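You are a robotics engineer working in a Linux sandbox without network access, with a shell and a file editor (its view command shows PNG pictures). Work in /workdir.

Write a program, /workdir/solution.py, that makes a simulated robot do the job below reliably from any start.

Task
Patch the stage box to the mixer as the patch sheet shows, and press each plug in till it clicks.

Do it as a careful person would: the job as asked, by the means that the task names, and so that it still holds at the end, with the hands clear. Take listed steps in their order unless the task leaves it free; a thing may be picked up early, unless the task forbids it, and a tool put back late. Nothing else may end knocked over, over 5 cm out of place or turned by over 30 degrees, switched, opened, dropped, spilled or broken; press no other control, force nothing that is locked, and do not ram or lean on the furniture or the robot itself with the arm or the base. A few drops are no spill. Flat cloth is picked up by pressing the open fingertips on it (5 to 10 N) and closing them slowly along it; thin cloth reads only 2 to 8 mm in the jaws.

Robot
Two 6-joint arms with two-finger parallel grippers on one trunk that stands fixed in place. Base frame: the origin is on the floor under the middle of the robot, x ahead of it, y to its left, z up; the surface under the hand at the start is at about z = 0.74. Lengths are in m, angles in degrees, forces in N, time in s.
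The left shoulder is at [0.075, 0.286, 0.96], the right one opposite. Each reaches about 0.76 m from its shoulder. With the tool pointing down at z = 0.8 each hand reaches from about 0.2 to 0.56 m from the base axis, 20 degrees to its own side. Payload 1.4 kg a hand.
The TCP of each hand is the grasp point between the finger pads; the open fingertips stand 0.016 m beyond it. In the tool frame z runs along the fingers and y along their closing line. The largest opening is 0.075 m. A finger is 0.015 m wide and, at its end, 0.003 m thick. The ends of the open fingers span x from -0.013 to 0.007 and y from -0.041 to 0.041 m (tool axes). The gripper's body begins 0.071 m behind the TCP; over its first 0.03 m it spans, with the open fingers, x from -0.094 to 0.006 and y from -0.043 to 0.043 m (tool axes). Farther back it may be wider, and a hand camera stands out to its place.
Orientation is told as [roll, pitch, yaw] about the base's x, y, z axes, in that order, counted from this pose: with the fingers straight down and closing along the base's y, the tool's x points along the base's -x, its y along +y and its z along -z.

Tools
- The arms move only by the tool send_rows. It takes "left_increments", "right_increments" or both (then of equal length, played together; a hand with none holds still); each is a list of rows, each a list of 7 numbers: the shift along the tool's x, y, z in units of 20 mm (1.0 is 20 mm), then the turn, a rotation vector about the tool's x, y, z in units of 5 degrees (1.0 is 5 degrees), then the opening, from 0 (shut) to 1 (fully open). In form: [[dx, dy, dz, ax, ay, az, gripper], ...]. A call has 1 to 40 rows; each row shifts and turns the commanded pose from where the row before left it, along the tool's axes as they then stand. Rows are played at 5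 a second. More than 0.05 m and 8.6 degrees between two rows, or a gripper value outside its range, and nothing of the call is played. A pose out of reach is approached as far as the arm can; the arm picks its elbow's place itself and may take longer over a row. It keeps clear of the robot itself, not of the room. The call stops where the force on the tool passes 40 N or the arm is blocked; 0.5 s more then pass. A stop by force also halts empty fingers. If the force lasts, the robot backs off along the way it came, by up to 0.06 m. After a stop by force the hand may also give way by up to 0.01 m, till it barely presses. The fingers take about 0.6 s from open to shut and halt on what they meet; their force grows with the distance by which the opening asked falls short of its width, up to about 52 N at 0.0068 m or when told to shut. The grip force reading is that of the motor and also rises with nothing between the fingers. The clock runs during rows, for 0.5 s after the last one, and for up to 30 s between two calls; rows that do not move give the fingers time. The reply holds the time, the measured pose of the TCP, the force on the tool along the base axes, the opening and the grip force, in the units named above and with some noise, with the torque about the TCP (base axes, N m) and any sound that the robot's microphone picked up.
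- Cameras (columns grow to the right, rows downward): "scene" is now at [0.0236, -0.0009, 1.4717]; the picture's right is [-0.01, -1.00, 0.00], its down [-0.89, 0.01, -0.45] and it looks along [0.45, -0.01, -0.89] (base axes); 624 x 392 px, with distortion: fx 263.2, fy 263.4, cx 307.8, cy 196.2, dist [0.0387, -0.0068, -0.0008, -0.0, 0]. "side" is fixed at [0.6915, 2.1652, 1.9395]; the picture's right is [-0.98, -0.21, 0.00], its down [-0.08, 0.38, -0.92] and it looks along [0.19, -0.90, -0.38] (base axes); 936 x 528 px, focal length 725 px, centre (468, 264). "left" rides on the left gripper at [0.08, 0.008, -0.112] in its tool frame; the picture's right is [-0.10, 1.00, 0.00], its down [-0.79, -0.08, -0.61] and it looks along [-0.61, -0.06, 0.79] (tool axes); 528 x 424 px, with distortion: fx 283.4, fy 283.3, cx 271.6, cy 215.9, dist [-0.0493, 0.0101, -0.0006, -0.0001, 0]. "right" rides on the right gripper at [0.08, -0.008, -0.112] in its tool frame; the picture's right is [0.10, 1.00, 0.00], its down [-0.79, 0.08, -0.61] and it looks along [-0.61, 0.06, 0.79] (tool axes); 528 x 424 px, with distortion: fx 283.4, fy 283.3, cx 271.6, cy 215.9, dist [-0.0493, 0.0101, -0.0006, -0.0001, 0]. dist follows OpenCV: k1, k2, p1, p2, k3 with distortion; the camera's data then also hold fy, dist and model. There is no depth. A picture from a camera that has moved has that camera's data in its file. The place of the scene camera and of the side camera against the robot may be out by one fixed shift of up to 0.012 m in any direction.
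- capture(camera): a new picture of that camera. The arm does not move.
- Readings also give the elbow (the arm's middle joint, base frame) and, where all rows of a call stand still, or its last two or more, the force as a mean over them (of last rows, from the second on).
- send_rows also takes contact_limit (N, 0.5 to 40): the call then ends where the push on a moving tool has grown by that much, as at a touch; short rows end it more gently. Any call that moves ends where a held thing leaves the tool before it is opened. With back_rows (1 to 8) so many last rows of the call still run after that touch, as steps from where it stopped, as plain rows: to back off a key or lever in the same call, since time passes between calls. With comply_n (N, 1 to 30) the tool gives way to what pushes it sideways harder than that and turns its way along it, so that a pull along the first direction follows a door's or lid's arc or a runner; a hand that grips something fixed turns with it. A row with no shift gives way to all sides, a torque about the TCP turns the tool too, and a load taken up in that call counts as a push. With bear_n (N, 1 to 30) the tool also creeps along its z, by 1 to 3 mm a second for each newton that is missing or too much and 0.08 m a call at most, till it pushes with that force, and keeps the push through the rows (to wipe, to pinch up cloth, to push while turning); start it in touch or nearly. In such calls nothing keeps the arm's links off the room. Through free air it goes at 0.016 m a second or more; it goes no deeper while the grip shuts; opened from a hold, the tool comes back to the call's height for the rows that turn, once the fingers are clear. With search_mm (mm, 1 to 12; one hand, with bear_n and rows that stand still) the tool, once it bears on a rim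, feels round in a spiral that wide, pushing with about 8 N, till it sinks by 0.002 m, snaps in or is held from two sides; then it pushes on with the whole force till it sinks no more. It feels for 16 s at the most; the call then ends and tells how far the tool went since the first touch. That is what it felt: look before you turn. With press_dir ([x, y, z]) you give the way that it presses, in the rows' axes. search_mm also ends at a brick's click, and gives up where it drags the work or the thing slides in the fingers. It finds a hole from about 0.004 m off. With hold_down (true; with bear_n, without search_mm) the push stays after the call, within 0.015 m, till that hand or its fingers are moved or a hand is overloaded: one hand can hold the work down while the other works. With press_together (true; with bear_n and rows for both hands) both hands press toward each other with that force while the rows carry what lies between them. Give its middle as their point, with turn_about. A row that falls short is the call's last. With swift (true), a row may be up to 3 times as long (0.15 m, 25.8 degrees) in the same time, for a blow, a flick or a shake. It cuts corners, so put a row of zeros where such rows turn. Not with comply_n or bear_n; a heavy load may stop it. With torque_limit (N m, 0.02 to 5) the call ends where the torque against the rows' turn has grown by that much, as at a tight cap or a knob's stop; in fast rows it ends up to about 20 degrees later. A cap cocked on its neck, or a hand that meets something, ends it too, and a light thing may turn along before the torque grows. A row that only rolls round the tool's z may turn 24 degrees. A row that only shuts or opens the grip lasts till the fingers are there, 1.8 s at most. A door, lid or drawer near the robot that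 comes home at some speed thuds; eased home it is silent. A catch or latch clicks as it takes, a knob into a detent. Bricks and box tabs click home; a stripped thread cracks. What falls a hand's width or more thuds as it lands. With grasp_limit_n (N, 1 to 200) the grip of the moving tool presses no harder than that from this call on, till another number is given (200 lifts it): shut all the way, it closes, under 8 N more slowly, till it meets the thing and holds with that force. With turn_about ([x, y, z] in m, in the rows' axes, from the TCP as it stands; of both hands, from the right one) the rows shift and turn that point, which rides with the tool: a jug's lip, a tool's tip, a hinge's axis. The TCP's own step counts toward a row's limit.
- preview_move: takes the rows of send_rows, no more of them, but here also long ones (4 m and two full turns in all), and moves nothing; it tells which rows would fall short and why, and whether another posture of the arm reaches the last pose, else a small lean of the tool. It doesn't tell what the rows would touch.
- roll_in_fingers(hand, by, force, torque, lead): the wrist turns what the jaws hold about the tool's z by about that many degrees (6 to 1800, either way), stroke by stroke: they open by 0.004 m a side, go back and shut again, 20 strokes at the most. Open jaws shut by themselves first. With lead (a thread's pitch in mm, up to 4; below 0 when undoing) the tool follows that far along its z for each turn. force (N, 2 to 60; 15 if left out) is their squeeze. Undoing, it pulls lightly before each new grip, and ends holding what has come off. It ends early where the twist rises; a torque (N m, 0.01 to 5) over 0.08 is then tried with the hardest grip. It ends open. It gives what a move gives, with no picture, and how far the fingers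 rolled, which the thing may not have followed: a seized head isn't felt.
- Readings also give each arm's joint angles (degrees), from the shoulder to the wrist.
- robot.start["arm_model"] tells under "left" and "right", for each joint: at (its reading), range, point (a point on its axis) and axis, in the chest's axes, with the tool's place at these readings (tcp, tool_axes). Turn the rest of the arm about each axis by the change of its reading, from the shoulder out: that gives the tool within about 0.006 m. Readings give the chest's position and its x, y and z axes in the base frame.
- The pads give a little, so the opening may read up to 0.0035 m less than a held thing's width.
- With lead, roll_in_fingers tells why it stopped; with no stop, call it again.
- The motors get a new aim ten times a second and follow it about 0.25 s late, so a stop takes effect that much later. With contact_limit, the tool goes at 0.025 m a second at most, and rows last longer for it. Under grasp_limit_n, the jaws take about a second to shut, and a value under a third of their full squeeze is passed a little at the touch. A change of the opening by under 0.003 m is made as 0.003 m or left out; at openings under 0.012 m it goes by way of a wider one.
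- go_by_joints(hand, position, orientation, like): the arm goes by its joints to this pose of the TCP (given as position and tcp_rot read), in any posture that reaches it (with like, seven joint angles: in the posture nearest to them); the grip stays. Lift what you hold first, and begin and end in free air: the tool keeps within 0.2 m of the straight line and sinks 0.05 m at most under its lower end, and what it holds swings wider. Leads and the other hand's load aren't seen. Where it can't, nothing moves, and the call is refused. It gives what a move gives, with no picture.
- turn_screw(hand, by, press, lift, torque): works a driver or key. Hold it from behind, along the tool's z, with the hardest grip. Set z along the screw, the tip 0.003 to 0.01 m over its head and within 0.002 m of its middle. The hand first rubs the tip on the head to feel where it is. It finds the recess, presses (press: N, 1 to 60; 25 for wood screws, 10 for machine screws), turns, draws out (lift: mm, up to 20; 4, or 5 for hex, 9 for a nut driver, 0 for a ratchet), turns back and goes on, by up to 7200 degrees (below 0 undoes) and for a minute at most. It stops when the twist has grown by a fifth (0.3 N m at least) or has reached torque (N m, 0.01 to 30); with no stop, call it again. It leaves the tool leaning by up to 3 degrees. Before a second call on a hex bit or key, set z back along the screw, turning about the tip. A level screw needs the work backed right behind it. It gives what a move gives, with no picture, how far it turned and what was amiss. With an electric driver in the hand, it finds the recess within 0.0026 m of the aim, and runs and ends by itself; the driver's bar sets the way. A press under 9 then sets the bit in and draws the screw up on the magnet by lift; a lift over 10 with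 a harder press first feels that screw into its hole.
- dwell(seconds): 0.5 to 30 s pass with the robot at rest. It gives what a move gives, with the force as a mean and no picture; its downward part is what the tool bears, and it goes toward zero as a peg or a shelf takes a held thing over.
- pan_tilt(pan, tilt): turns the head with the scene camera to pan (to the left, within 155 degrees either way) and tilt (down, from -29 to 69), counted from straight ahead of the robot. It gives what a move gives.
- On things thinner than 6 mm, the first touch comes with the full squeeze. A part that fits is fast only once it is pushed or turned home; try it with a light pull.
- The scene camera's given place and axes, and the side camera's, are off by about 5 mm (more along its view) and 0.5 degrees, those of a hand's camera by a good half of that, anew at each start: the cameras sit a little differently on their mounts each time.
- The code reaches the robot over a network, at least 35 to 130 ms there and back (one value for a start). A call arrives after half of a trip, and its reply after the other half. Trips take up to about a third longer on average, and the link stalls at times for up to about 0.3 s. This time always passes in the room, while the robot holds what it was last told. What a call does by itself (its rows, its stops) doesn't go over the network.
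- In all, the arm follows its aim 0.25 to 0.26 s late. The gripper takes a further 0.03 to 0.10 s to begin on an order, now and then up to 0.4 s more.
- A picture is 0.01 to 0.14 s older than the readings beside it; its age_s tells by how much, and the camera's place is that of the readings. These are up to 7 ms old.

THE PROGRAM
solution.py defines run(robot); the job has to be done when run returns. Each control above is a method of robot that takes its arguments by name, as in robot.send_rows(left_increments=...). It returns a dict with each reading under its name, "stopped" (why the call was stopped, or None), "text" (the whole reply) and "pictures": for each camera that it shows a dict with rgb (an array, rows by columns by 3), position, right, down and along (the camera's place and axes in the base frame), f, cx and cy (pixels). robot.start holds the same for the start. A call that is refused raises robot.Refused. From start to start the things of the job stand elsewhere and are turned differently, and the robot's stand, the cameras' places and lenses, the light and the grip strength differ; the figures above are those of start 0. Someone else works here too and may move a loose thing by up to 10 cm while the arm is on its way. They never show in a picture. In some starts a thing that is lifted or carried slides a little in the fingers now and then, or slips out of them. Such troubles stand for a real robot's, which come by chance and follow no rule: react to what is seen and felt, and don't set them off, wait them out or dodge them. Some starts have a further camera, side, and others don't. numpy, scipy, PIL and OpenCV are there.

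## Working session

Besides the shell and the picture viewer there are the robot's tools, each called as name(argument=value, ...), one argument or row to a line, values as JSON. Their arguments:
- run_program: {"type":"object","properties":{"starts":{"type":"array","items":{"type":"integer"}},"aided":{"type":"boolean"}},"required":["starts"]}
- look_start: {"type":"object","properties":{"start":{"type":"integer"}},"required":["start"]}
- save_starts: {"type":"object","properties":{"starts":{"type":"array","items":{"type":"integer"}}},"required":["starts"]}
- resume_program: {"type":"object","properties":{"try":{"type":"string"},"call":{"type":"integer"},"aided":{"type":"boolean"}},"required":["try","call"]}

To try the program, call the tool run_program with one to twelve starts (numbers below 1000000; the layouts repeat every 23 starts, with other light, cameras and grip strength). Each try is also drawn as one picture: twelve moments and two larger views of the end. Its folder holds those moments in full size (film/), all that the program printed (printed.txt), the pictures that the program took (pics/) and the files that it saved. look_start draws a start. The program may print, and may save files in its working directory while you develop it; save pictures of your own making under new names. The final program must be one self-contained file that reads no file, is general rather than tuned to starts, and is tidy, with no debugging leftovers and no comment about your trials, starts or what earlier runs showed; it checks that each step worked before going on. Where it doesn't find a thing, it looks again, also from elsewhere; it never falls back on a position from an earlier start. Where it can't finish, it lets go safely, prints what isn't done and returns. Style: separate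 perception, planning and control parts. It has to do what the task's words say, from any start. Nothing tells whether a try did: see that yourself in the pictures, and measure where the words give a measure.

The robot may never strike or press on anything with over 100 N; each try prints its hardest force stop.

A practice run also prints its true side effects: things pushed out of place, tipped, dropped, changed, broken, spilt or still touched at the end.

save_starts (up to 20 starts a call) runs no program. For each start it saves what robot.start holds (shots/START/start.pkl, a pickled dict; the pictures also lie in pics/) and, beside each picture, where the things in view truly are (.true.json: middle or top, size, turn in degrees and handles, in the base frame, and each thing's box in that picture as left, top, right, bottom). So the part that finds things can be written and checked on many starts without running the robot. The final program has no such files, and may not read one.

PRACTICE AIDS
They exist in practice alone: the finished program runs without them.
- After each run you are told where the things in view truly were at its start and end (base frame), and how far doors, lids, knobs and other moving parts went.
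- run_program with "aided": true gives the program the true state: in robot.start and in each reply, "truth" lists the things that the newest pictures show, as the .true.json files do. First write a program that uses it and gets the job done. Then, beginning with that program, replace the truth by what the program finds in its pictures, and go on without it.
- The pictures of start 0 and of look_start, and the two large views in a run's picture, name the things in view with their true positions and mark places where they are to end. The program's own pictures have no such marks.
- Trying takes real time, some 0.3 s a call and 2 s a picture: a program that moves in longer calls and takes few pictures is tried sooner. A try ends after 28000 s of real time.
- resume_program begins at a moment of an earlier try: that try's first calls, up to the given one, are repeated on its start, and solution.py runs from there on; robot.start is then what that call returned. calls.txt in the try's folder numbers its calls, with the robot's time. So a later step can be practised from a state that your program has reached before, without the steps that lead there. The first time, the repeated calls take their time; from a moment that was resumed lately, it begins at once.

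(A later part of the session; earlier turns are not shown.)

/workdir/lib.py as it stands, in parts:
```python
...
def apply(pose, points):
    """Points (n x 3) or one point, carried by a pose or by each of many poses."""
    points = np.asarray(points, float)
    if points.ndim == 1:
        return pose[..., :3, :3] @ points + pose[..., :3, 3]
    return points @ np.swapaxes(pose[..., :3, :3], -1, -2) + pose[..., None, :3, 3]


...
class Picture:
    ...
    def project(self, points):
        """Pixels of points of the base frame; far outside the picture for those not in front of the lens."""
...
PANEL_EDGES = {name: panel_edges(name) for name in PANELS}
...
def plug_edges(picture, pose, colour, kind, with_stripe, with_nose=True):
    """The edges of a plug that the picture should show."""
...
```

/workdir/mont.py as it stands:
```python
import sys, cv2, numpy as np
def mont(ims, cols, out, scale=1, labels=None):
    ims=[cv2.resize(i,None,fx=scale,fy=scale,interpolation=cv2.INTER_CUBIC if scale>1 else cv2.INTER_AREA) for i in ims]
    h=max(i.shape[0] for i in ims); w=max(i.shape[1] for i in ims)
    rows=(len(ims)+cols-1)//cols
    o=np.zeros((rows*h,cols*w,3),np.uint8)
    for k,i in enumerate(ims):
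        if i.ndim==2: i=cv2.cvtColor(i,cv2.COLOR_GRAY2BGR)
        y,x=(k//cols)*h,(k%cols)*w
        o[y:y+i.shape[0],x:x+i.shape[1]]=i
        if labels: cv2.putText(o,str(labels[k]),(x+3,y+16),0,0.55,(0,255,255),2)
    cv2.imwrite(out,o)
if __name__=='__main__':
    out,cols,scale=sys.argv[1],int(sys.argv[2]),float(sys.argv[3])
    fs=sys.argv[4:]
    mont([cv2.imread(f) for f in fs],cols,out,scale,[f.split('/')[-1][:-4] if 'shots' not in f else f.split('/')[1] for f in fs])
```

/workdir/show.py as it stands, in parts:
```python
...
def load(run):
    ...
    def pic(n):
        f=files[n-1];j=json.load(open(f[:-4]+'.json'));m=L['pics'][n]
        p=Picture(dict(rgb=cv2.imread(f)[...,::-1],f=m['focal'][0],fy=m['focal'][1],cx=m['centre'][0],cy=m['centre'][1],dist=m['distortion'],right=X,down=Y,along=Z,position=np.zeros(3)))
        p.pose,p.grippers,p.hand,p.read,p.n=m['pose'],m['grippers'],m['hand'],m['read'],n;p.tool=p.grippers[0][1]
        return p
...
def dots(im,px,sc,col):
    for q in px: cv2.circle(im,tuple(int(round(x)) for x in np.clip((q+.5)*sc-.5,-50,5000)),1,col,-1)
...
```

run_program(
  starts=[24,25,26,27,28,29,30,31,32,33,34,35],
)

```text
start 24: the program ran to its end; ended at 1742 s after 1307 calls; force stops 1, the hardest at 40 N; side effects: none; picture: runs/020_start24/film.png
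truly, at the start (base frame, m): red lead middle [0.589, -0.496, 0.744]; red female plug middle [0.449, -0.459, 0.75], turned 80.0 degrees; red male plug middle [0.443, -0.509, 0.75], turned -73.0 degrees; blue lead middle [0.533, 0.068, 0.744]; blue female plug middle [0.389, 0.083, 0.75], turned -81.0 degrees; blue male plug middle [0.392, 0.033, 0.75], turned 77.0 degrees; yellow lead middle [0.57, 0.346, 0.744]; yellow female plug middle [0.428, 0.32, 0.75], turned 93.0 degrees; yellow male plug middle [0.444, 0.273, 0.75], turned -61.0 degrees; green lead middle [0.475, -0.419, 0.744]; green female plug middle [0.341, -0.368, 0.75], turned -147.0 degrees; green male plug middle [0.327, -0.416, 0.75], turned 146.0 degrees; orange lead middle [0.565, 0.151, 0.744]; orange female plug middle [0.422, 0.176, 0.75], turned 73.0 degrees; orange male plug middle [0.421, 0.126, 0.75], turned -81.0 degrees; six channel mixer middle [0.425, -0.16, 0.77], turned -90.0 degrees
truly, at the end (base frame, m): red lead middle [0.523, -0.111, 0.84]; red female plug middle [0.603, -0.045, 0.818], turned -1.0 degrees; red male plug middle [0.498, -0.192, 0.816], turned -9.0 degrees; blue lead middle [0.558, -0.171, 0.855]; blue female plug middle [0.602, -0.088, 0.817], turned -3.0 degrees; blue male plug middle [0.515, -0.106, 0.816], turned -12.0 degrees; yellow lead middle [0.529, -0.335, 0.812]; yellow female plug middle [0.436, -0.405, 0.772], turned 70.0 degrees; yellow male plug middle [0.472, -0.321, 0.816], turned -8.0 degrees; green lead middle [0.564, -0.261, 0.842]; green female plug middle [0.597, -0.22, 0.819], turned -3.0 degrees; green male plug middle [0.507, -0.149, 0.818], turned -11.0 degrees; orange lead middle [0.562, -0.22, 0.844]; orange female plug middle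 [0.595, -0.264, 0.817], turned -1.0 degrees; orange male plug middle [0.481, -0.278, 0.816], turned -9.0 degrees; six channel mixer middle [0.429, -0.201, 0.77], turned -101.0 degrees
orange female plug: the right arm was held up on its way
orange male plug: the mixer is not where it was
red male plug: no way to pass the plug to the other hand
yellow female plug: the stage box is not where it was
yellow female plug: the stage box is not where it was
yellow female plug: the stage box is not where it was
yellow female plug: the stage box is not where it was
yellow female plug: the stage box is not where it was
yellow female plug: the stage box is not where it was
yellow female plug: the stage box is not where it was
yellow female plug: the stage box is not where it was
yellow female plug: the stage box is not where it was
yellow female plug: the stage box is not where it was
yellow female plug: the stage box is not where it was
yellow female plug: the stage box is not where it was
Not done: the yellow female plug is not in stage box socket C
SEATED 260MB 9 pics 264 calls 1307 cpu183 [('orange female plug', 1), ('orange male plug', 1), ('yellow female plug', 12), ('red male plug', 1)]

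start 25: the program ran to its end; ended at 1383 s after 903 calls; force stops 0; side effects: none; picture: runs/020_start25/film.png
truly, at the start (base frame, m): red lead middle [0.467, -0.35, 0.744]; red female plug middle [0.322, -0.355, 0.75], turned 69.0 degrees; red male plug middle [0.332, -0.404, 0.75], turned 95.0 degrees; blue lead middle [0.482, 0.205, 0.744]; blue female plug middle [0.339, 0.225, 0.75], turned 99.0 degrees; blue male plug middle [0.339, 0.175, 0.75], turned 76.0 degrees; yellow lead middle [0.399, 0.381, 0.744]; yellow female plug middle [0.261, 0.424, 0.75], turned 65.0 degrees; yellow male plug middle [0.253, 0.374, 0.75], turned -89.0 degrees; green lead middle [0.525, -0.319, 0.745]; green female plug middle [0.418, -0.223, 0.75], turned -124.0 degrees; green male plug middle [0.39, -0.26, 0.75], turned -70.0 degrees; orange lead middle [0.366, 0.262, 0.745]; orange female plug middle [0.253, 0.252, 0.75], turned -44.0 degrees; orange male plug middle [0.237, 0.204, 0.75], turned -105.0 degrees; six channel mixer middle [0.339, -0.008, 0.77], turned -92.0 degrees
truly, at the end (base frame, m): red lead middle [0.534, -0.003, 0.874]; red female plug middle [0.511, 0.098, 0.817], turned -2.0 degrees; red male plug middle [0.412, -0.018, 0.816], turned -7.0 degrees; blue lead middle [0.526, 0.076, 0.842]; blue female plug middle [0.511, 0.053, 0.817], turned -1.0 degrees; blue male plug middle [0.425, 0.071, 0.816], turned -9.0 degrees; yellow lead middle [0.417, -0.024, 0.862]; yellow female plug middle [0.51, 0.01, 0.817], turned -2.0 degrees; yellow male plug middle [0.395, -0.147, 0.816], turned -5.0 degrees; green lead middle [0.484, -0.109, 0.864]; green female plug middle [0.507, -0.08, 0.82], turned -2.0 degrees;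 green male plug middle [0.419, 0.026, 0.817], turned -8.0 degrees; orange lead middle [0.516, -0.065, 0.867]; orange female plug middle [0.507, -0.122, 0.817], turned 0.0 degrees; orange male plug middle [0.401, -0.104, 0.817], turned -7.0 degrees
blue male plug: the blue male plug is no longer before the left hand
blue male plug: the blue male plug is no longer where it was
blue male plug: the blue male plug is no longer before the left hand
blue male plug: the blue male plug is nowhere to be seen
green male plug: the left hand did not get to its place
yellow male plug: the right hand missed the yellow male plug
All leads are patched as the sheet shows.
SEATED 264MB 10 pics 220 calls 903 cpu189 [('green male plug', 1), ('yellow male plug', 1), ('blue male plug', 4)]

start 26: the program ran to its end; ended at 2111 s after 1661 calls; force stops 0; side effects: none; picture: runs/020_start26/film.png
truly, at the start (base frame, m): red lead middle [0.448, -0.426, 0.744]; red female plug middle [0.312, -0.378, 0.75], turned 75.0 degrees; red male plug middle [0.302, -0.427, 0.75], turned -77.0 degrees; blue lead middle [0.57, 0.145, 0.744]; blue female plug middle [0.427, 0.173, 0.75], turned -86.0 degrees; blue male plug middle [0.425, 0.123, 0.75], turned 72.0 degrees; yellow lead middle [0.525, 0.449, 0.745]; yellow female plug middle [0.393, 0.387, 0.75], turned -54.0 degrees; yellow male plug middle [0.422, 0.345, 0.75], turned 25.0 degrees; green lead middle [0.578, -0.361, 0.744]; green female plug middle [0.467, -0.269, 0.75], turned -114.0 degrees; green male plug middle [0.441, -0.311, 0.75], turned -103.0 degrees; orange lead middle [0.438, 0.342, 0.744]; orange female plug middle [0.309, 0.276, 0.75], turned 127.0 degrees; orange male plug middle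 [0.337, 0.235, 0.75], turned 133.0 degrees; six channel mixer middle [0.394, -0.057, 0.77], turned -90.0 degrees
truly, at the end (base frame, m): red lead middle [0.574, -0.028, 0.899]; red female plug middle [0.564, 0.074, 0.82], turned -6.0 degrees; red male plug middle [0.46, -0.034, 0.816], turned 1.0 degrees; blue lead middle [0.558, 0.033, 0.846]; blue female plug middle [0.568, 0.027, 0.818], turned 2.0 degrees; blue male plug middle [0.46, 0.054, 0.817], turned 3.0 degrees; yellow lead middle [0.571, -0.097, 0.84]; yellow female plug middle [0.567, -0.016, 0.817], turned 2.0 degrees; yellow male plug middle [0.46, -0.166, 0.816], turned -2.0 degrees; green lead middle [0.544, -0.023, 0.847]; green female plug middle [0.568, -0.105, 0.817], turned -1.0 degrees; green male plug middle [0.461, 0.009, 0.817], turned 0.0 degrees; orange lead middle [0.544, -0.089, 0.843]; orange female plug middle [0.568, -0.148, 0.817], turned 4.0 degrees; orange male plug middle [0.461, -0.123, 0.817], turned 2.0 degrees; six channel mixer middle [0.394, -0.057, 0.77], turned -90.0 degrees
orange male plug: the mixer is not where it was
orange male plug: the mixer is not where it was
orange male plug: the mixer is not where it was
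yellow female plug: the stage box is not where it was
red female plug: the left hand did not get to its place
red female plug: the left arm was held up on its way
red female plug: the left arm was held up on its way
red female plug: the stage box is not where it was
red female plug: the red female plug does not go in
red female plug: the red female plug does not go in
All leads are patched as the sheet shows.
SEATED 266MB 10 pics 357 calls 1661 cpu210 [('orange male plug', 3), ('yellow female plug', 1), ('red female plug', 6)]

start 27: the program ran to its end; ended at 537 s after 304 calls; force stops 0; side effects: none; picture: runs/020_start27/film.png
truly, at the start (base frame, m): red lead middle [0.432, -0.423, 0.744]; red female plug middle [0.288, -0.404, 0.75], turned 87.0 degrees; red male plug middle [0.289, -0.454, 0.75], turned -66.0 degrees; blue lead middle [0.536, 0.057, 0.744]; blue female plug middle [0.42, 0.142, 0.75], turned -174.0 degrees; blue male plug middle [0.394, 0.099, 0.75], turned 134.0 degrees; yellow lead middle [0.505, 0.336, 0.744]; yellow female plug middle [0.364, 0.371, 0.75], turned 68.0 degrees; yellow male plug middle [0.359, 0.321, 0.75], turned -86.0 degrees; green lead middle [0.468, -0.29, 0.744]; green female plug middle [0.323, -0.294, 0.75], turned -39.0 degrees; green male plug middle [0.332, -0.343, 0.75], turned -122.0 degrees; orange lead middle [0.463, 0.208, 0.744]; orange female plug middle [0.319, 0.226, 0.75], turned 75.0 degrees; orange male plug middle [0.32, 0.176, 0.75], turned -79.0 degrees; six channel mixer middle [0.334, -0.112, 0.77], turned -92.0 degrees
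truly, at the end (base frame, m): red lead middle [0.432, -0.423, 0.744]; red female plug middle [0.288, -0.404, 0.75], turned 87.0 degrees; red male plug middle [0.289, -0.454, 0.75], turned -66.0 degrees; blue lead middle [0.474, -0.042, 0.833]; blue female plug middle [0.504, -0.046, 0.817], turned 2.0 degrees; blue male plug middle [0.405, -0.004, 0.816], turned -2.0 degrees; yellow lead middle [0.505, 0.336, 0.744]; yellow female plug middle [0.364, 0.371, 0.75], turned 68.0 degrees; yellow male plug middle [0.359, 0.321, 0.75], turned -86.0 degrees; green lead middle [0.453, -0.309, 0.746]; green female plug middle [0.405, -0.345, 0.75], turned 77.0 degrees; green male plug middle [0.302, -0.32, 0.75], turned 23.0 degrees; orange lead middle [0.463, 0.208, 0.744]; orange female plug middle [0.319, 0.226, 0.75], turned 75.0 degrees; orange male plug middle [0.32, 0.176, 0.75], turned -79.0 degrees; six channel mixer middle [0.334, -0.112, 0.77], turned -92.0 degrees
m was held up on its way
green female plug: the right arm was held up on its way
green female plug: the right arm was held up on its way
green female plug: the right arm was held up on its way
green male plug: the left arm was held up on its way
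green male plug: the left arm was held up on its way
green male plug: the left arm was held up on its way
green male plug: no place to put the plug down
green male plug: the left arm was held up on its way
green male plug: the left arm was held up on its way
green male plug: the left arm was held up on its way
green male plug: no place to put the plug down
green male plug: the left arm was held up on its way
green male plug: the left arm was held up on its way
green male plug: the left arm was held up on its way
green male plug: no place to put the plug down
green male plug: no place to put the plug down
green male plug: no place to put the plug down
green male plug: no place to put the plug down
green male plug: no place to put the plug down
green male plug: no place to put the plug down
green male plug: no place to put the plug down
green male plug: no place to put the plug down
green male plug: no place to put the plug down
green male plug: no place to put the plug down
green male plug: no place to put the plug down
green male plug: no place to put the plug down
green male plug: no place to put the plug down
green male plug: no place to put the plug down
green male plug: no place to put the plug down
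green male plug: no place to put the plug down
green male plug: no place to put the plug down
green male plug: no place to put the plug down
green male plug: no place to put the plug down
green male plug: no place to put the plug down
green male plug: no place to put the plug down
green male plug: no place to put the plug down
green male plug: no place to put the plug down
green male plug: no place to put the plug down
green male plug: no place to put the plug down
Given up: the green male plug can be neither plugged in nor put down
Not done: the orange female plug is not in stage box socket F; the orange male plug is not in mixer socket 5; the green female plug is not in stage box socket E; the green male plug is not in mixer socket 2; the yellow female plug is not in stage box socket C; the yellow male plug is not in mixer socket 6; the red female plug is not in stage box socket A; the red male plug is not in mixer socket 3
SEATED 262MB 2 pics 66 calls 304 cpu86 [('green female plug', 7), ('green male plug', 36)]

start 28: the program ran to its end; ended at 1478 s after 911 calls; force stops 0; side effects: none; picture: runs/020_start28/film.png
truly, at the start (base frame, m): red lead middle [0.453, -0.503, 0.744]; red female plug middle [0.309, -0.493, 0.75], turned 85.0 degrees; red male plug middle [0.312, -0.543, 0.75], turned -63.0 degrees; blue lead middle [0.541, 0.019, 0.744]; blue female plug middle [0.41, 0.074, 0.75], turned 79.0 degrees; blue male plug middle [0.393, 0.027, 0.75], turned 128.0 degrees; yellow lead middle [0.415, 0.373, 0.744]; yellow female plug middle [0.283, 0.316, 0.75], turned 106.0 degrees; yellow male plug middle [0.309, 0.273, 0.75], turned -48.0 degrees; green lead middle [0.571, -0.388, 0.744]; green female plug middle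 [0.472, -0.355, 0.75], turned 66.0 degrees; green male plug middle [0.452, -0.401, 0.75], turned -101.0 degrees; orange lead middle [0.467, 0.099, 0.744]; orange female plug middle [0.341, 0.161, 0.75], turned 124.0 degrees; orange male plug middle [0.319, 0.116, 0.75], turned -118.0 degrees; six channel mixer middle [0.392, -0.153, 0.77], turned -89.0 degrees
truly, at the end (base frame, m): red lead middle [0.576, -0.146, 0.873]; red female plug middle [0.558, -0.05, 0.817], turned 0.0 degrees; red male plug middle [0.457, -0.131, 0.816], turned 1.0 degrees; blue lead middle [0.551, -0.072, 0.841]; blue female plug middle [0.558, -0.094, 0.817], turned 1.0 degrees; blue male plug middle [0.457, -0.043, 0.816], turned 1.0 degrees; yellow lead middle [0.518, -0.194, 0.851]; yellow female plug middle [0.558, -0.139, 0.817], turned 0.0 degrees; yellow male plug middle [0.46, -0.262, 0.817], turned 1.0 degrees; green lead middle [0.556, -0.198, 0.864]; green female plug middle [0.558, -0.226, 0.817], turned 0.0 degrees; green male plug middle [0.457, -0.087, 0.816], turned 1.0 degrees; orange lead middle [0.576, -0.205, 0.853]; orange female plug middle [0.558, -0.27, 0.817], turned 1.0 degrees; orange male plug middle [0.459, -0.218, 0.816], turned 2.0 degrees; six channel mixer middle [0.392, -0.153, 0.77], turned -89.0 degrees
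blue male plug: the blue male plug is nowhere to be seen
blue male plug: the blue male plug is nowhere to be seen
blue male plug: the blue male plug is nowhere to be seen
blue male plug: the blue male plug is nowhere to be seen
blue male plug: the blue male plug is nowhere to be seen
blue male plug: the blue male plug is nowhere to be seen
All leads are patched as the sheet shows.
SEATED 266MB 10 pics 238 calls 911 cpu224 [('blue male plug', 6)]

start 29: the program ran to its end; ended at 5494 s after 3471 calls; force stops 0; side effects: none; picture: runs/020_start29/film.png
truly, at the start (base frame, m): red lead middle [0.508, -0.355, 0.744]; red female plug middle [0.365, -0.377, 0.75], turned 103.0 degrees; red male plug middle [0.38, -0.425, 0.75], turned -49.0 degrees; blue lead middle [0.444, 0.155, 0.744]; blue female plug middle [0.302, 0.182, 0.75], turned -86.0 degrees; blue male plug middle [0.3, 0.132, 0.75], turned 72.0 degrees; yellow lead middle [0.478, 0.451, 0.744]; yellow female plug middle [0.344, 0.397, 0.75], turned 104.0 degrees; yellow male plug middle [0.369, 0.354, 0.75], turned -50.0 degrees; green lead middle [0.417, -0.307, 0.744]; green female plug middle [0.292, -0.271, 0.75], turned 74.0 degrees; green male plug middle [0.269, -0.315, 0.75], turned -140.0 degrees; orange lead middle [0.432, 0.257, 0.744]; orange female plug middle [0.291, 0.292, 0.75], turned 68.0 degrees; orange male plug middle [0.286, 0.242, 0.75], turned -86.0 degrees; six channel mixer middle [0.33, -0.058, 0.77], turned -88.0 degrees
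truly, at the end (base frame, m): red lead middle [0.445, -0.05, 0.804]; red female plug middle [0.519, -0.152, 0.818], turned -29.0 degrees; red male plug middle [0.301, -0.018, 0.766], turned 35.0 degrees; blue lead middle [0.475, -0.018, 0.785]; blue female plug middle [0.499, -0.186, 0.819], turned -30.0 degrees; blue male plug middle [0.351, 0.129, 0.751], turned -37.0 degrees; yellow lead middle [0.463, -0.284, 0.813]; yellow female plug middle [0.475, -0.225, 0.817], turned -30.0 degrees; yellow male plug middle [0.442, -0.38, 0.753], turned 112.0 degrees; green lead middle [0.44, -0.08, 0.807]; green female plug middle [0.397, -0.116, 0.806], turned 140.0 degrees; green male plug middle [0.442, -0.122, 0.818], turned -29.0 degrees; orange lead middle [0.434, -0.104, 0.787]; orange female plug middle [0.528, -0.044, 0.75], turned 160.0 degrees; orange male plug middle [0.326, -0.264, 0.803], turned 83.0 degrees; stage box middle [0.45, -0.236, 0.766], turned -122.0 degrees
t where it was
blue male plug: the mixer is not where it was
red male plug: the mixer is not where it was
red male plug: the mixer is not where it was
red male plug: the mixer is not where it was
red male plug: no place to put the plug down
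red male plug: the mixer is not where it was
red male plug: the mixer is not where it was
red male plug: the mixer is not where it was
red male plug: no place to put the plug down
red male plug: the mixer is not where it was
red male plug: the mixer is not where it was
red male plug: the mixer is not where it was
red male plug: no place to put the plug down
red male plug: the mixer is not where it was
red male plug: the mixer is not where it was
red male plug: no place to put the plug down
red male plug: no place to put the plug down
red male plug: no place to put the plug down
red male plug: no place to put the plug down
red male plug: no place to put the plug down
red male plug: no place to put the plug down
red male plug: no place to put the plug down
red male plug: no place to put the plug down
red male plug: no place to put the plug down
red male plug: no place to put the plug down
red male plug: no place to put the plug down
red male plug: no place to put the plug down
red male plug: no place to put the plug down
red male plug: no place to put the plug down
red male plug: no place to put the plug down
red male plug: no place to put the plug down
red male plug: no place to put the plug down
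red male plug: no place to put the plug down
red male plug: no place to put the plug down
red male plug: no place to put the plug down
red male plug: no place to put the plug down
red male plug: no place to put the plug down
red male plug: no place to put the plug down
red male plug: no place to put the plug down
Given up: the red male plug can be neither plugged in nor put down
Not done: the orange female plug is not in stage box socket F; the orange male plug is not in mixer socket 5; the green female plug is not in stage box socket E; the green male plug is not in mixer socket 2; the yellow male plug is not in mixer socket 6; the blue female plug is not in stage box socket B; the blue male plug is not in mixer socket 1; the red male plug is not in mixer socket 3
SEATED 260MB 2 pics 866 calls 3471 cpu815 [('orange female plug', 6), ('orange male plug', 6), ('green female plug', 7), ('green male plug', 6), ('yellow female plug', 4), ('yellow male plug', 7), ('blue female plug', 6), ('blue male plug', 6), ('red male plug', 44)]

start 30: the program ran to its end; ended at 1349 s after 933 calls; force stops 0; side effects: patch mixer was pushed out of place; picture: runs/020_start30/film.png
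truly, at the start (base frame, m): red lead middle [0.586, -0.505, 0.744]; red female plug middle [0.456, -0.442, 0.75], turned 78.0 degrees; red male plug middle [0.441, -0.49, 0.75], turned -87.0 degrees; blue lead middle [0.561, 0.015, 0.744]; blue female plug middle [0.419, 0.042, 0.75], turned -87.0 degrees; blue male plug middle [0.416, -0.008, 0.75], turned 72.0 degrees; yellow lead middle [0.446, 0.349, 0.744]; yellow female plug middle [0.303, 0.324, 0.75], turned 92.0 degrees; yellow male plug middle [0.319, 0.277, 0.75], turned -62.0 degrees; green lead middle [0.474, -0.405, 0.744]; green female plug middle [0.348, -0.399, 0.75], turned 86.0 degrees; green male plug middle [0.333, -0.446, 0.75], turned -108.0 degrees; orange lead middle [0.485, 0.087, 0.744]; orange female plug middle [0.369, 0.153, 0.75], turned 69.0 degrees; orange male plug middle [0.339, 0.113, 0.75], turned -140.0 degrees; six channel mixer middle [0.385, -0.177, 0.77], turned -89.0 degrees
truly, at the end (base frame, m): red lead middle [0.468, 0.169, 0.787]; red female plug middle [0.47, 0.218, 0.817], turned 42.0 degrees; red male plug middle [0.576, -0.007, 0.75], turned -150.0 degrees; blue lead middle [0.482, 0.262, 0.792]; blue female plug middle [0.501, 0.185, 0.817], turned 42.0 degrees; blue male plug middle [0.322, 0.206, 0.75], turned 111.0 degrees; yellow lead middle [0.446, 0.349, 0.744]; yellow female plug middle [0.303, 0.324, 0.75], turned 92.0 degrees; yellow male plug middle [0.319, 0.277, 0.75], turned -65.0 degrees; green lead middle [0.298, 0.181, 0.776]; green female plug middle [0.455, 0.128, 0.803], turned 96.0 degrees; green male plug middle [0.36, 0.135, 0.805], turned 64.0 degrees; orange lead middle [0.431, 0.26, 0.768]; orange female plug middle [0.387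, 0.173, 0.803], turned 136.0 degrees; orange male plug middle [0.276, 0.213, 0.75], turned 98.0 degrees; six channel mixer middle [0.396, 0.06, 0.77], turned -47.0 degrees
eft arm was held up on its way
orange female plug: the left arm was held up on its way
orange female plug: the left arm was held up on its way
orange female plug: the left arm was held up on its way
orange female plug: the left arm was held up on its way
orange female plug: the left arm was held up on its way
orange female plug: the left arm was held up on its way
orange female plug: the left arm was held up on its way
orange female plug: the left arm was held up on its way
orange female plug: the left arm was held up on its way
orange female plug: the left arm was held up on its way
orange female plug: the left arm was held up on its way
orange female plug: the left arm was held up on its way
orange female plug: the left arm was held up on its way
orange female plug: the left arm was held up on its way
orange female plug: the left arm was held up on its way
orange female plug: the left arm was held up on its way
orange female plug: the left arm was held up on its way
orange female plug: the left arm was held up on its way
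orange female plug: the left arm was held up on its way
orange female plug: the left arm was held up on its way
orange female plug: the left arm was held up on its way
orange female plug: the left arm was held up on its way
orange female plug: the left arm was held up on its way
orange female plug: the left arm was held up on its way
orange female plug: the left arm was held up on its way
orange female plug: the left arm was held up on its way
orange female plug: the left arm was held up on its way
orange female plug: the left arm was held up on its way
orange female plug: the left arm was held up on its way
orange female plug: the left arm was held up on its way
orange female plug: the left arm was held up on its way
orange female plug: the left arm was held up on its way
orange female plug: the left arm was held up on its way
orange female plug: the left arm was held up on its way
orange female plug: the left arm was held up on its way
Given up: the orange female plug can be neither plugged in nor put down
Not done: the orange female plug is not in stage box socket F; the orange male plug is not in mixer socket 5; the yellow female plug is not in stage box socket C; the yellow male plug is not in mixer socket 6; the blue male plug is not in mixer socket 1; the red male plug is not in mixer socket 3
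SEATED 263MB 4 pics 239 calls 932 cpu198 [('orange female plug', 39), ('blue male plug', 6), ('red female plug', 6), ('red male plug', 6)]

start 31: the program ran to its end; ended at 1862 s after 1313 calls; force stops 0; side effects: none; picture: runs/020_start31/film.png
truly, at the start (base frame, m): red lead middle [0.459, -0.421, 0.745]; red female plug middle [0.32, -0.449, 0.75], turned 93.0 degrees; red male plug middle [0.332, -0.497, 0.75], turned 120.0 degrees; blue lead middle [0.375, 0.161, 0.744]; blue female plug middle [0.233, 0.131, 0.75], turned -65.0 degrees; blue male plug middle [0.25, 0.084, 0.75], turned 97.0 degrees; yellow lead middle [0.469, 0.324, 0.746]; yellow female plug middle [0.333, 0.371, 0.75], turned -100.0 degrees; yellow male plug middle [0.323, 0.325, 0.75], turned -84.0 degrees; green lead middle [0.43, -0.351, 0.745]; green female plug middle [0.285, -0.336, 0.75], turned -90.0 degrees; green male plug middle [0.289, -0.386, 0.75], turned 95.0 degrees; orange lead middle [0.45, 0.276, 0.744]; orange female plug middle [0.307, 0.243, 0.75], turned -68.0 degrees; orange male plug middle [0.327, 0.199, 0.75], turned -65.0 degrees; six channel mixer middle [0.279, -0.116, 0.77], turned -94.0 degrees
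truly, at the end (base frame, m): red lead middle [0.411, -0.079, 0.839]; red female plug middle [0.441, -0.007, 0.819], turned 1.0 degrees; red male plug middle [0.347, -0.099, 0.816], turned -5.0 degrees; blue lead middle [0.423, -0.054, 0.849]; blue female plug middle [0.444, -0.052, 0.819], turned 4.0 degrees; blue male plug middle [0.352, -0.01, 0.816], turned -3.0 degrees; yellow lead middle [0.471, -0.008, 0.789]; yellow female plug middle [0.444, -0.096, 0.82], turned 3.0 degrees; yellow male plug middle [0.358, 0.112, 0.75], turned 61.0 degrees; green lead middle [0.399, -0.174, 0.835]; green female plug middle [0.451, -0.182, 0.82], turned 3.0 degrees; green male plug middle [0.349, -0.054, 0.816], turned -3.0 degrees; orange lead middle [0.401, -0.151, 0.843]; orange female plug middle [0.454, -0.228, 0.819], turned 5.0 degrees; orange male plug middle [0.341, -0.186, 0.816], turned -4.0 degrees; six channel mixer middle [0.279, -0.116, 0.77], turned -94.0 degrees
orange male plug: the mixer is not where it was
orange male plug: the mixer is not where it was
orange male plug: the mixer is not where it was
orange male plug: the mixer is not where it was
orange male plug: the mixer is not where it was
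red male plug: the mixer is not where it was
yellow female plug: the stage box is not where it was
yellow female plug: the stage box is not where it was
yellow male plug: the left arm was held up on its way
yellow male plug: the left arm was held up on its way
yellow male plug: the left arm was held up on its way
yellow male plug: the left arm was held up on its way
yellow male plug: the left arm was held up on its way
yellow male plug: the left arm was held up on its way
yellow male plug: the left arm was held up on its way
yellow male plug: the left arm was held up on its way
yellow male plug: the left arm was held up on its way
yellow male plug: the yellow male plug is no longer before the left hand
yellow male plug: the left arm was held up on its way
yellow male plug: the left arm was held up on its way
yellow male plug: the left arm was held up on its way
yellow male plug: the left arm was held up on its way
yellow male plug: the left arm was held up on its way
yellow male plug: the left arm was held up on its way
yellow male plug: the left arm was held up on its way
yellow male plug: the left arm was held up on its way
yellow male plug: the left arm was held up on its way
yellow male plug: the left arm was held up on its way
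yellow male plug: the left arm was held up on its way
yellow male plug: the left arm was held up on its way
yellow male plug: the left arm was held up on its way
yellow male plug: the left arm was held up on its way
yellow male plug: the left arm was held up on its way
Not done: the yellow male plug is not in mixer socket 6
SEATED 266MB 9 pics 272 calls 1313 cpu237 [('orange male plug', 5), ('yellow female plug', 2), ('yellow male plug', 25), ('red male plug', 1)]

start 32: the program ran to its end; ended at 2372 s after 1815 calls; force stops 0; side effects: none; picture: runs/020_start32/film.png
truly, at the start (base frame, m): red lead middle [0.556, -0.413, 0.745]; red female plug middle [0.412, -0.411, 0.75], turned 79.0 degrees; red male plug middle [0.418, -0.46, 0.75], turned 96.0 degrees; blue lead middle [0.608, 0.044, 0.744]; blue female plug middle [0.494, 0.129, 0.75], turned -175.0 degrees; blue male plug middle [0.467, 0.087, 0.75], turned 169.0 degrees; yellow lead middle [0.598, 0.305, 0.744]; yellow female plug middle [0.461, 0.353, 0.75], turned 63.0 degrees; yellow male plug middle [0.452, 0.304, 0.75], turned -91.0 degrees; green lead middle [0.587, -0.351, 0.745]; green female plug middle [0.45, -0.303, 0.75], turned -105.0 degrees; green male plug middle [0.443, -0.351, 0.75], turned -94.0 degrees; orange lead middle [0.486, 0.215, 0.744]; orange female plug middle [0.341, 0.22, 0.75], turned 80.0 degrees; orange male plug middle [0.347, 0.17, 0.75], turned -74.0 degrees; six channel mixer middle [0.374, -0.116, 0.77], turned -88.0 degrees
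truly, at the end (base frame, m): red lead middle [0.523, -0.037, 0.859]; red female plug middle [0.553, 0.001, 0.817], turned 1.0 degrees; red male plug middle [0.44, -0.092, 0.816], turned 5.0 degrees; blue lead middle [0.563, -0.016, 0.835]; blue female plug middle [0.555, -0.043, 0.817], turned 0.0 degrees; blue male plug middle [0.436, -0.004, 0.816], turned 1.0 degrees; yellow lead middle [0.456, -0.262, 0.817]; yellow female plug middle [0.362, -0.339, 0.75], turned 82.0 degrees; yellow male plug middle [0.444, -0.223, 0.816], turned 1.0 degrees; green lead middle [0.489, -0.186, 0.841]; green female plug middle [0.557, -0.175, 0.82], turned -1.0 degrees; green male plug middle [0.437, -0.048, 0.816], turned 0.0 degrees; orange lead middle [0.523, -0.141, 0.836]; orange female plug middle [0.558, -0.219, 0.817], turned 4.0 degrees; orange male plug middle [0.443, -0.179, 0.816], turned 3.0 degrees; six channel mixer middle [0.374, -0.116, 0.77], turned -88.0 degrees
blue female plug: the stage box is not where it was
blue male plug: the blue male plug is no longer where it was
red male plug: the right arm was held up on its way
red male plug: the right arm was held up on its way
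red male plug: the right arm was held up on its way
red male plug: the right arm was held up on its way
yellow female plug: the stage box is not where it was
yellow female plug: the stage box is not where it was
yellow female plug: the stage box is not where it was
yellow female plug: the right arm was held up on its way
yellow female plug: the stage box is not where it was
yellow female plug: the left hand does not see the yellow female plug
yellow female plug: the stage box is not where it was
yellow female plug: the yellow female plug is not in the left hand
yellow female plug: the stage box is not where it was
yellow female plug: the stage box is not where it was
yellow female plug: the stage box is not where it was
yellow female plug: the yellow female plug is no longer where it was
yellow female plug: the stage box is not where it was
yellow female plug: the stage box is not where it was
yellow female plug: the stage box is not where it was
Not done: the yellow female plug is not in stage box socket C
SEATED 261MB 9 pics 364 calls 1815 cpu254 [('yellow female plug', 15), ('blue female plug', 1), ('blue male plug', 1), ('red male plug', 4)]

start 33: the program ran to its end; ended at 1623 s after 1112 calls; force stops 0; side effects: patch box was pushed out of place; picture: runs/020_start33/film.png
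truly, at the start (base frame, m): red lead middle [0.592, -0.473, 0.744]; red female plug middle [0.448, -0.472, 0.75], turned 94.0 degrees; red male plug middle [0.455, -0.522, 0.75], turned -58.0 degrees; blue lead middle [0.491, 0.094, 0.744]; blue female plug middle [0.347, 0.079, 0.75], turned -69.0 degrees; blue male plug middle [0.359, 0.031, 0.75], turned 89.0 degrees; yellow lead middle [0.498, 0.295, 0.744]; yellow female plug middle [0.354, 0.285, 0.75], turned 86.0 degrees; yellow male plug middle [0.364, 0.236, 0.75], turned -68.0 degrees; green lead middle [0.504, -0.391, 0.744]; green female plug middle [0.361, -0.368, 0.75], turned -84.0 degrees; green male plug middle [0.36, -0.418, 0.75], turned -73.0 degrees; orange lead middle [0.528, 0.196, 0.744]; orange female plug middle [0.384, 0.183, 0.75], turned 87.0 degrees; orange male plug middle [0.395, 0.135, 0.75], turned -67.0 degrees; six channel mixer middle [0.368, -0.156, 0.77], turned -91.0 degrees
truly, at the end (base frame, m): red lead middle [0.54, -0.154, 0.778]; red female plug middle [0.46, 0.034, 0.82], turned 1.0 degrees; red male plug middle [0.502, -0.283, 0.75], turned 16.0 degrees; blue lead middle [0.412, 0.211, 0.885]; blue female plug middle [0.476, 0.125, 0.823], turned 28.0 degrees; blue male plug middle [0.371, 0.148, 0.817], turned 28.0 degrees; yellow lead middle [0.498, 0.295, 0.744]; yellow female plug middle [0.354, 0.285, 0.75], turned 86.0 degrees; yellow male plug middle [0.364, 0.236, 0.75], turned -68.0 degrees; green lead middle [0.497, 0.006, 0.842]; green female plug middle [0.535, 0.016, 0.817], turned 28.0 degrees; green male plug middle [0.392, 0.108, 0.817], turned 28.0 degrees; orange lead middle [0.507, 0.049, 0.851]; orange female plug middle [0.557, -0.022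, 0.817], turned 30.0 degrees; orange male plug middle [0.454, -0.008, 0.816], turned 28.0 degrees
 did not get to its place
green male plug: the left hand did not get to its place
green male plug: the left hand did not get to its place
green male plug: the mixer is not where it was
orange female plug: the right arm was held up on its way
orange male plug: the right hand missed the orange male plug
red male plug: the mixer is not where it was
red male plug: the red male plug is nowhere to be seen
red male plug: the left arm was held up on its way
red male plug: the left arm was held up on its way
red male plug: the left hand did not get to its place
red male plug: the right arm was held up on its way
red male plug: the right arm was held up on its way
red male plug: the right arm was held up on its way
red male plug: no place to put the plug down
red male plug: the right arm was held up on its way
red male plug: the right arm was held up on its way
red male plug: the right arm was held up on its way
red male plug: no place to put the plug down
red male plug: the right arm was held up on its way
red male plug: the mixer is not where it was
red male plug: no place to put the plug down
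red male plug: no place to put the plug down
red male plug: no place to put the plug down
red male plug: no place to put the plug down
red male plug: no place to put the plug down
red male plug: no place to put the plug down
red male plug: no place to put the plug down
red male plug: no place to put the plug down
red male plug: no place to put the plug down
red male plug: no place to put the plug down
red male plug: no place to put the plug down
red male plug: no place to put the plug down
red male plug: no place to put the plug down
red male plug: no place to put the plug down
red male plug: no place to put the plug down
red male plug: no place to put the plug down
red male plug: no place to put the plug down
red male plug: no place to put the plug down
red male plug: no place to put the plug down
red male plug: no place to put the plug down
red male plug: no place to put the plug down
red male plug: no place to put the plug down
red male plug: no place to put the plug down
red male plug: no place to put the plug down
Given up: the red male plug can be neither plugged in nor put down
Not done: the yellow female plug is not in stage box socket C; the yellow male plug is not in mixer socket 6; the red male plug is not in mixer socket 3
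SEATED 259MB 7 pics 241 calls 1112 cpu179 [('orange female plug', 1), ('orange male plug', 1), ('green male plug', 4), ('red male plug', 39)]

start 34: the program ran to its end; ended at 1431 s after 988 calls; force stops 1, the hardest at 42 N; side effects: none; picture: runs/020_start34/film.png
truly, at the start (base frame, m): red lead middle [0.495, -0.366, 0.745]; red female plug middle [0.352, -0.38, 0.75], turned 20.0 degrees; red male plug middle [0.362, -0.429, 0.75], turned -75.0 degrees; blue lead middle [0.458, 0.128, 0.744]; blue female plug middle [0.329, 0.186, 0.75], turned -171.0 degrees; blue male plug middle [0.311, 0.14, 0.75], turned 127.0 degrees; yellow lead middle [0.568, 0.398, 0.744]; yellow female plug middle [0.424, 0.386, 0.75], turned 102.0 degrees; yellow male plug middle [0.435, 0.337, 0.75], turned 14.0 degrees; green lead middle [0.427, -0.321, 0.744]; green female plug middle [0.312, -0.234, 0.75], turned -116.0 degrees; green male plug middle [0.286, -0.278, 0.75], turned -70.0 degrees; orange lead middle [0.427, 0.32, 0.744]; orange female plug middle [0.283, 0.307, 0.75], turned -79.0 degrees; orange male plug middle [0.295, 0.258, 0.75], turned -71.0 degrees; six channel mixer middle [0.379, -0.046, 0.77], turned -92.0 degrees
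truly, at the end (base frame, m): red lead middle [0.498, -0.029, 0.832]; red female plug middle [0.558, 0.05, 0.817], turned -1.0 degrees; red male plug middle [0.445, -0.026, 0.817], turned -2.0 degrees; blue lead middle [0.497, 0.047, 0.827]; blue female plug middle [0.558, 0.006, 0.817], turned 1.0 degrees; blue male plug middle [0.448, 0.062, 0.816], turned -2.0 degrees; yellow lead middle [0.514, -0.072, 0.869]; yellow female plug middle [0.559, -0.038, 0.817], turned 1.0 degrees; yellow male plug middle [0.441, -0.159, 0.816], turned 0.0 degrees; green lead middle [0.554, -0.015, 0.881]; green female plug middle [0.558, -0.126, 0.817], turned 0.0 degrees; green male plug middle [0.447, 0.018, 0.816], turned -2.0 degrees; orange lead middle [0.504, -0.09, 0.839]; orange female plug middle [0.558, -0.17, 0.817], turned 2.0 degrees; orange male plug middle [0.443, -0.114, 0.817], turned -2.0 degrees
green male plug: the green male plug is not in the right hand
green male plug: the right hand missed the green male plug
green male plug: the right arm was held up on its way
orange female plug: the right hand missed the orange female plug
yellow female plug: the stage box is not where it was
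All leads are patched as the sheet shows.
SEATED 266MB 10 pics 212 calls 988 cpu163 [('orange female plug', 1), ('green male plug', 3), ('yellow female plug', 1)]

start 35: the program ran to its end; ended at 1417 s after 903 calls; force stops 0; side effects: none; picture: runs/020_start35/film.png
truly, at the start (base frame, m): red lead middle [0.542, -0.479, 0.744]; red female plug middle [0.398, -0.475, 0.75], turned 93.0 degrees; red male plug middle [0.403, -0.525, 0.75], turned -60.0 degrees; blue lead middle [0.529, 0.032, 0.745]; blue female plug middle [0.374, 0.061, 0.75], turned 78.0 degrees; blue male plug middle [0.401, 0.017, 0.75], turned 66.0 degrees; yellow lead middle [0.407, 0.329, 0.744]; yellow female plug middle [0.27, 0.281, 0.75], turned 102.0 degrees; yellow male plug middle [0.294, 0.237, 0.75], turned -52.0 degrees; green lead middle [0.385, -0.356, 0.744]; green female plug middle [0.242, -0.374, 0.75], turned -69.0 degrees; green male plug middle [0.255, -0.422, 0.75], turned -60.0 degrees; orange lead middle [0.544, 0.083, 0.745]; orange female plug middle [0.433, 0.169, 0.75], turned -117.0 degrees; orange male plug middle [0.404, 0.134, 0.75], turned 68.0 degrees; six channel mixer middle [0.329, -0.159, 0.77], turned -85.0 degrees
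truly, at the end (base frame, m): red lead middle [0.515, -0.139, 0.858]; red female plug middle [0.508, -0.05, 0.817], turned -1.0 degrees; red male plug middle [0.393, -0.131, 0.816], turned 5.0 degrees; blue lead middle [0.509, -0.085, 0.84]; blue female plug middle [0.508, -0.094, 0.817], turned 0.0 degrees; blue male plug middle [0.386, -0.044, 0.816], turned 5.0 degrees; yellow lead middle [0.512, -0.241, 0.878]; yellow female plug middle [0.508, -0.138, 0.818], turned 0.0 degrees; yellow male plug middle [0.405, -0.262, 0.816], turned 6.0 degrees; green lead middle [0.401, -0.175, 0.841]; green female plug middle [0.508, -0.226, 0.817], turned 1.0 degrees; green male plug middle [0.389, -0.087, 0.816], turned 6.0 degrees; orange lead middle [0.519, -0.199, 0.857]; orange female plug middle [0.508, -0.271, 0.818], turned 0.0 degrees; orange male plug middle [0.401, -0.218, 0.816], turned 5.0 degrees; six channel mixer middle [0.329, -0.159, 0.77], turned -85.0 degrees
green male plug: the left hand missed the green male plug
green male plug: the left hand missed the green male plug
green male plug: the left hand missed the green male plug
green male plug: the right arm was held up on its way
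green male plug: the left hand does not see the green male plug
All leads are patched as the sheet shows.
SEATED 266MB 10 pics 210 calls 903 cpu161 [('green male plug', 5)]
```

```bash
cd /workdir && ls runs | tail -13 && ls runs/020_start24/pics | wc -l && du -sh runs && for s in 24 26 31 32 34; do echo == $s; grep -B3 -E "not where it was" runs/020_start$s/log.txt | grep -E "pic[0-9]+ (mixer|stage)" | head -0; awk '/> find_panel_again/{print prev} {if ($0 ~ /pic[0-9]+ (mixer|stage box) share/) prev=$0}' runs/020_start$s/log.txt | sed -E 's/ +/ /g' | head -14; done
```

```text
019_start8
020_start24
020_start25
020_start26
020_start27
020_start28
020_start29
020_start30
020_start31
020_start32
020_start33
020_start34
020_start35
536
1.4G	runs
== 24
 pic105 mixer share 0.16 n20/126 [ 0.6 -3.1 -2.1 -0.5 0.5 -0.1]
 pic162 stage box share 0.11 n23/216 [ 9. 0.1 -5.4 -0.5 -2.5 -0.3]
 pic166 stage box share 0.11 n21/192 [-1.4 0.6 -0.2 0.2 1. -0.3]
 pic170 stage box share 0.18 n39/212 [ 4.3 -0.1 -5.1 -0. 1.6 1.6]
 pic205 stage box share 0.45 n72/160 [-0.1 0.9 0.2 0.1 -0.2 0. ]
 pic208 stage box share 0.25 n42/172 [10.9 9.5 -8.7 1.8 1.1 1.9]
 pic211 stage box share 0.15 n25/169 [ 1. -1. 0.8 0.9 -3. 1.2]
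 pic226 stage box share 0.43 n84/195 [ 0.3 1.8 0.3 0. -0.1 -0.1]
 pic229 stage box share 0.42 n85/201 [ 0.2 1.4 0.7 -0. -0.2 -0.2]
 pic232 stage box share 0.43 n85/201 [ 0.4 1.7 0.6 0. -0.1 -0.1]
 pic253 stage box share 0.43 n79/185 [-1.1 -0.7 1.4 0.2 0.4 0.1]
 pic257 stage box share 0.10 n18/182 [-2.2 -2.2 1.2 0.3 1.5 0.3]
 pic260 stage box share 0.11 n21/185 [ 0.2 -1.2 -1.2 0.9 -0.2 1.4]
== 26
 pic104 mixer share 0.25 n45/181 [-6. -0.8 1.1 -0.1 7.8 -1.6]
 pic112 mixer share 0.28 n50/179 [-5.6 -0.5 2. 0.5 6.2 -1. ]
 pic118 mixer share 0.30 n53/178 [-5.5 -0.4 1.8 0.3 5.6 -0.8]
 pic176 stage box share 0.21 n41/193 [-2.8 0.6 -0.8 0. 4.2 0. ]
 pic229 stage box share 0.25 n62/249 [-0.3 2.6 -3.1 2.4 2.8 1.1]
== 31
 pic121 mixer share 0.00 n0/0 [0. 0. 0. 0. 0. 0.]
 pic128 mixer share 0.00 n0/0 [0. 0. 0. 0. 0. 0.]
 pic135 mixer share 0.00 n0/0 [0. 0. 0. 0. 0. 0.]
 pic156 mixer share 0.00 n0/0 [0. 0. 0. 0. 0. 0.]
 pic163 mixer share 0.00 n0/0 [0. 0. 0. 0. 0. 0.]
 pic212 mixer share 0.00 n0/0 [0. 0. 0. 0. 0. 0.]
 pic235 stage box share 0.14 n28/193 [ 1.5 -0.1 1.4 -0.2 -2.8 0.6]
 pic238 stage box share 0.44 n69/158 [-2.2 -1. 1.3 -0.3 -2.2 -0.7]
 pic270 stage box share 0.28 n72/261 [-2.6 2.8 0.1 -1.6 0.8 -1.2]
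== 32
 pic76 stage box share 0.40 n60/151 [ 1.1 0.4 -1.4 -0.1 0.2 0.8]
 pic184 stage box share 0.16 n33/199 [ 3.3 -0.2 0.2 -1.4 -5. -4. ]
 pic194 stage box share 0.44 n82/187 [-9.8 -0.4 1.5 -0.7 4.6 0.1]
 pic201 stage box share 0.15 n31/202 [ 2.9 0. -0.4 -1.1 -0.6 -3.1]
 pic205 stage box share 0.09 n17/196 [-0.5 -1. 0.6 2.4 1.5 -0.1]
 pic239 stage box share 0.16 n33/200 [ 3. -2.2 -1.5 3.3 0.5 4.4]
 pic268 stage box share 0.30 n40/133 [-1.1 -0.4 -3.3 -0.2 4.2 -1.9]
 pic300 stage box share 0.23 n44/196 [ 0.1 -3.5 -2.8 1.4 1.5 2.7]
 pic308 stage box share 0.20 n40/200 [-1. -0.4 -0.8 0.2 2.6 1.3]
 pic316 stage box share 0.21 n44/206 [ 1. -0.4 -1. 1.3 1. 0.6]
 pic345 stage box share 0.19 n37/197 [-2.3 -1.4 -1. 0.2 3.2 0.7]
 pic353 stage box share 0.18 n37/205 [ 1.9 -0. -1.5 0.3 2.3 0.8]
 pic361 stage box share 0.22 n45/206 [ 2.6 0. -2.3 0.9 1. 1.6]
== 34
 pic180 stage box share 0.41 n78/190 [-4.5 -1.9 -2.7 -0.3 0.6 -0.4]
```

```bash
cd /workdir && cat > multi.py <<'EOF'
"""python3 multi.py RUN:pic,pic RUN:pic ... [-c cols] [-s scale] [-r]"""
from show import *
a=sys.argv[1:];opt=lambda k,d:float(a.pop(a.index(k)+1)) if k in a else d
sc=opt('-s',1.0);cols=int(opt('-c',3));raw='-r' in a;ims=[];names=[]
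for x in a:
    if x[0]=='-': continue
    run,ns=x.split(':');L,pic,d=load(run.replace('/','_start'))
    for n in [k for part in ns.split(',') for k in range(int(part.split('-')[0]),int(part.split('-')[-1])+1)]:
        p=pic(n);im=cv2.resize(np.ascontiguousarray(p.rgb[...,::-1]),None,fx=sc,fy=sc,interpolation=cv2.INTER_CUBIC if sc>1 else cv2.INTER_AREA)
        for f in L['fits']:
            if f[1]!=n or raw: continue
            p.pose=f[2]
            if f[0]=='plug': dots(im,p.project(apply(f[5],plug_edges(p,f[5],f[3],f[4],f[6])[:,:3])),sc,(255,0,255))
            else: dots(im,p.project(apply(f[4],PANEL_EDGES[f[3]][:,:3])),sc,(0,255,0))
        ims.append(im);names.append(f'{run}:{n} {p.hand[0]}')
mont(ims,cols,'v/a.png',1,names)
EOF
python3 multi.py 020/24:162,205,226 020/31:121,235 020/26:104 020/32:76,184,194 -r -s 0.9
```

```text
(no output)
```

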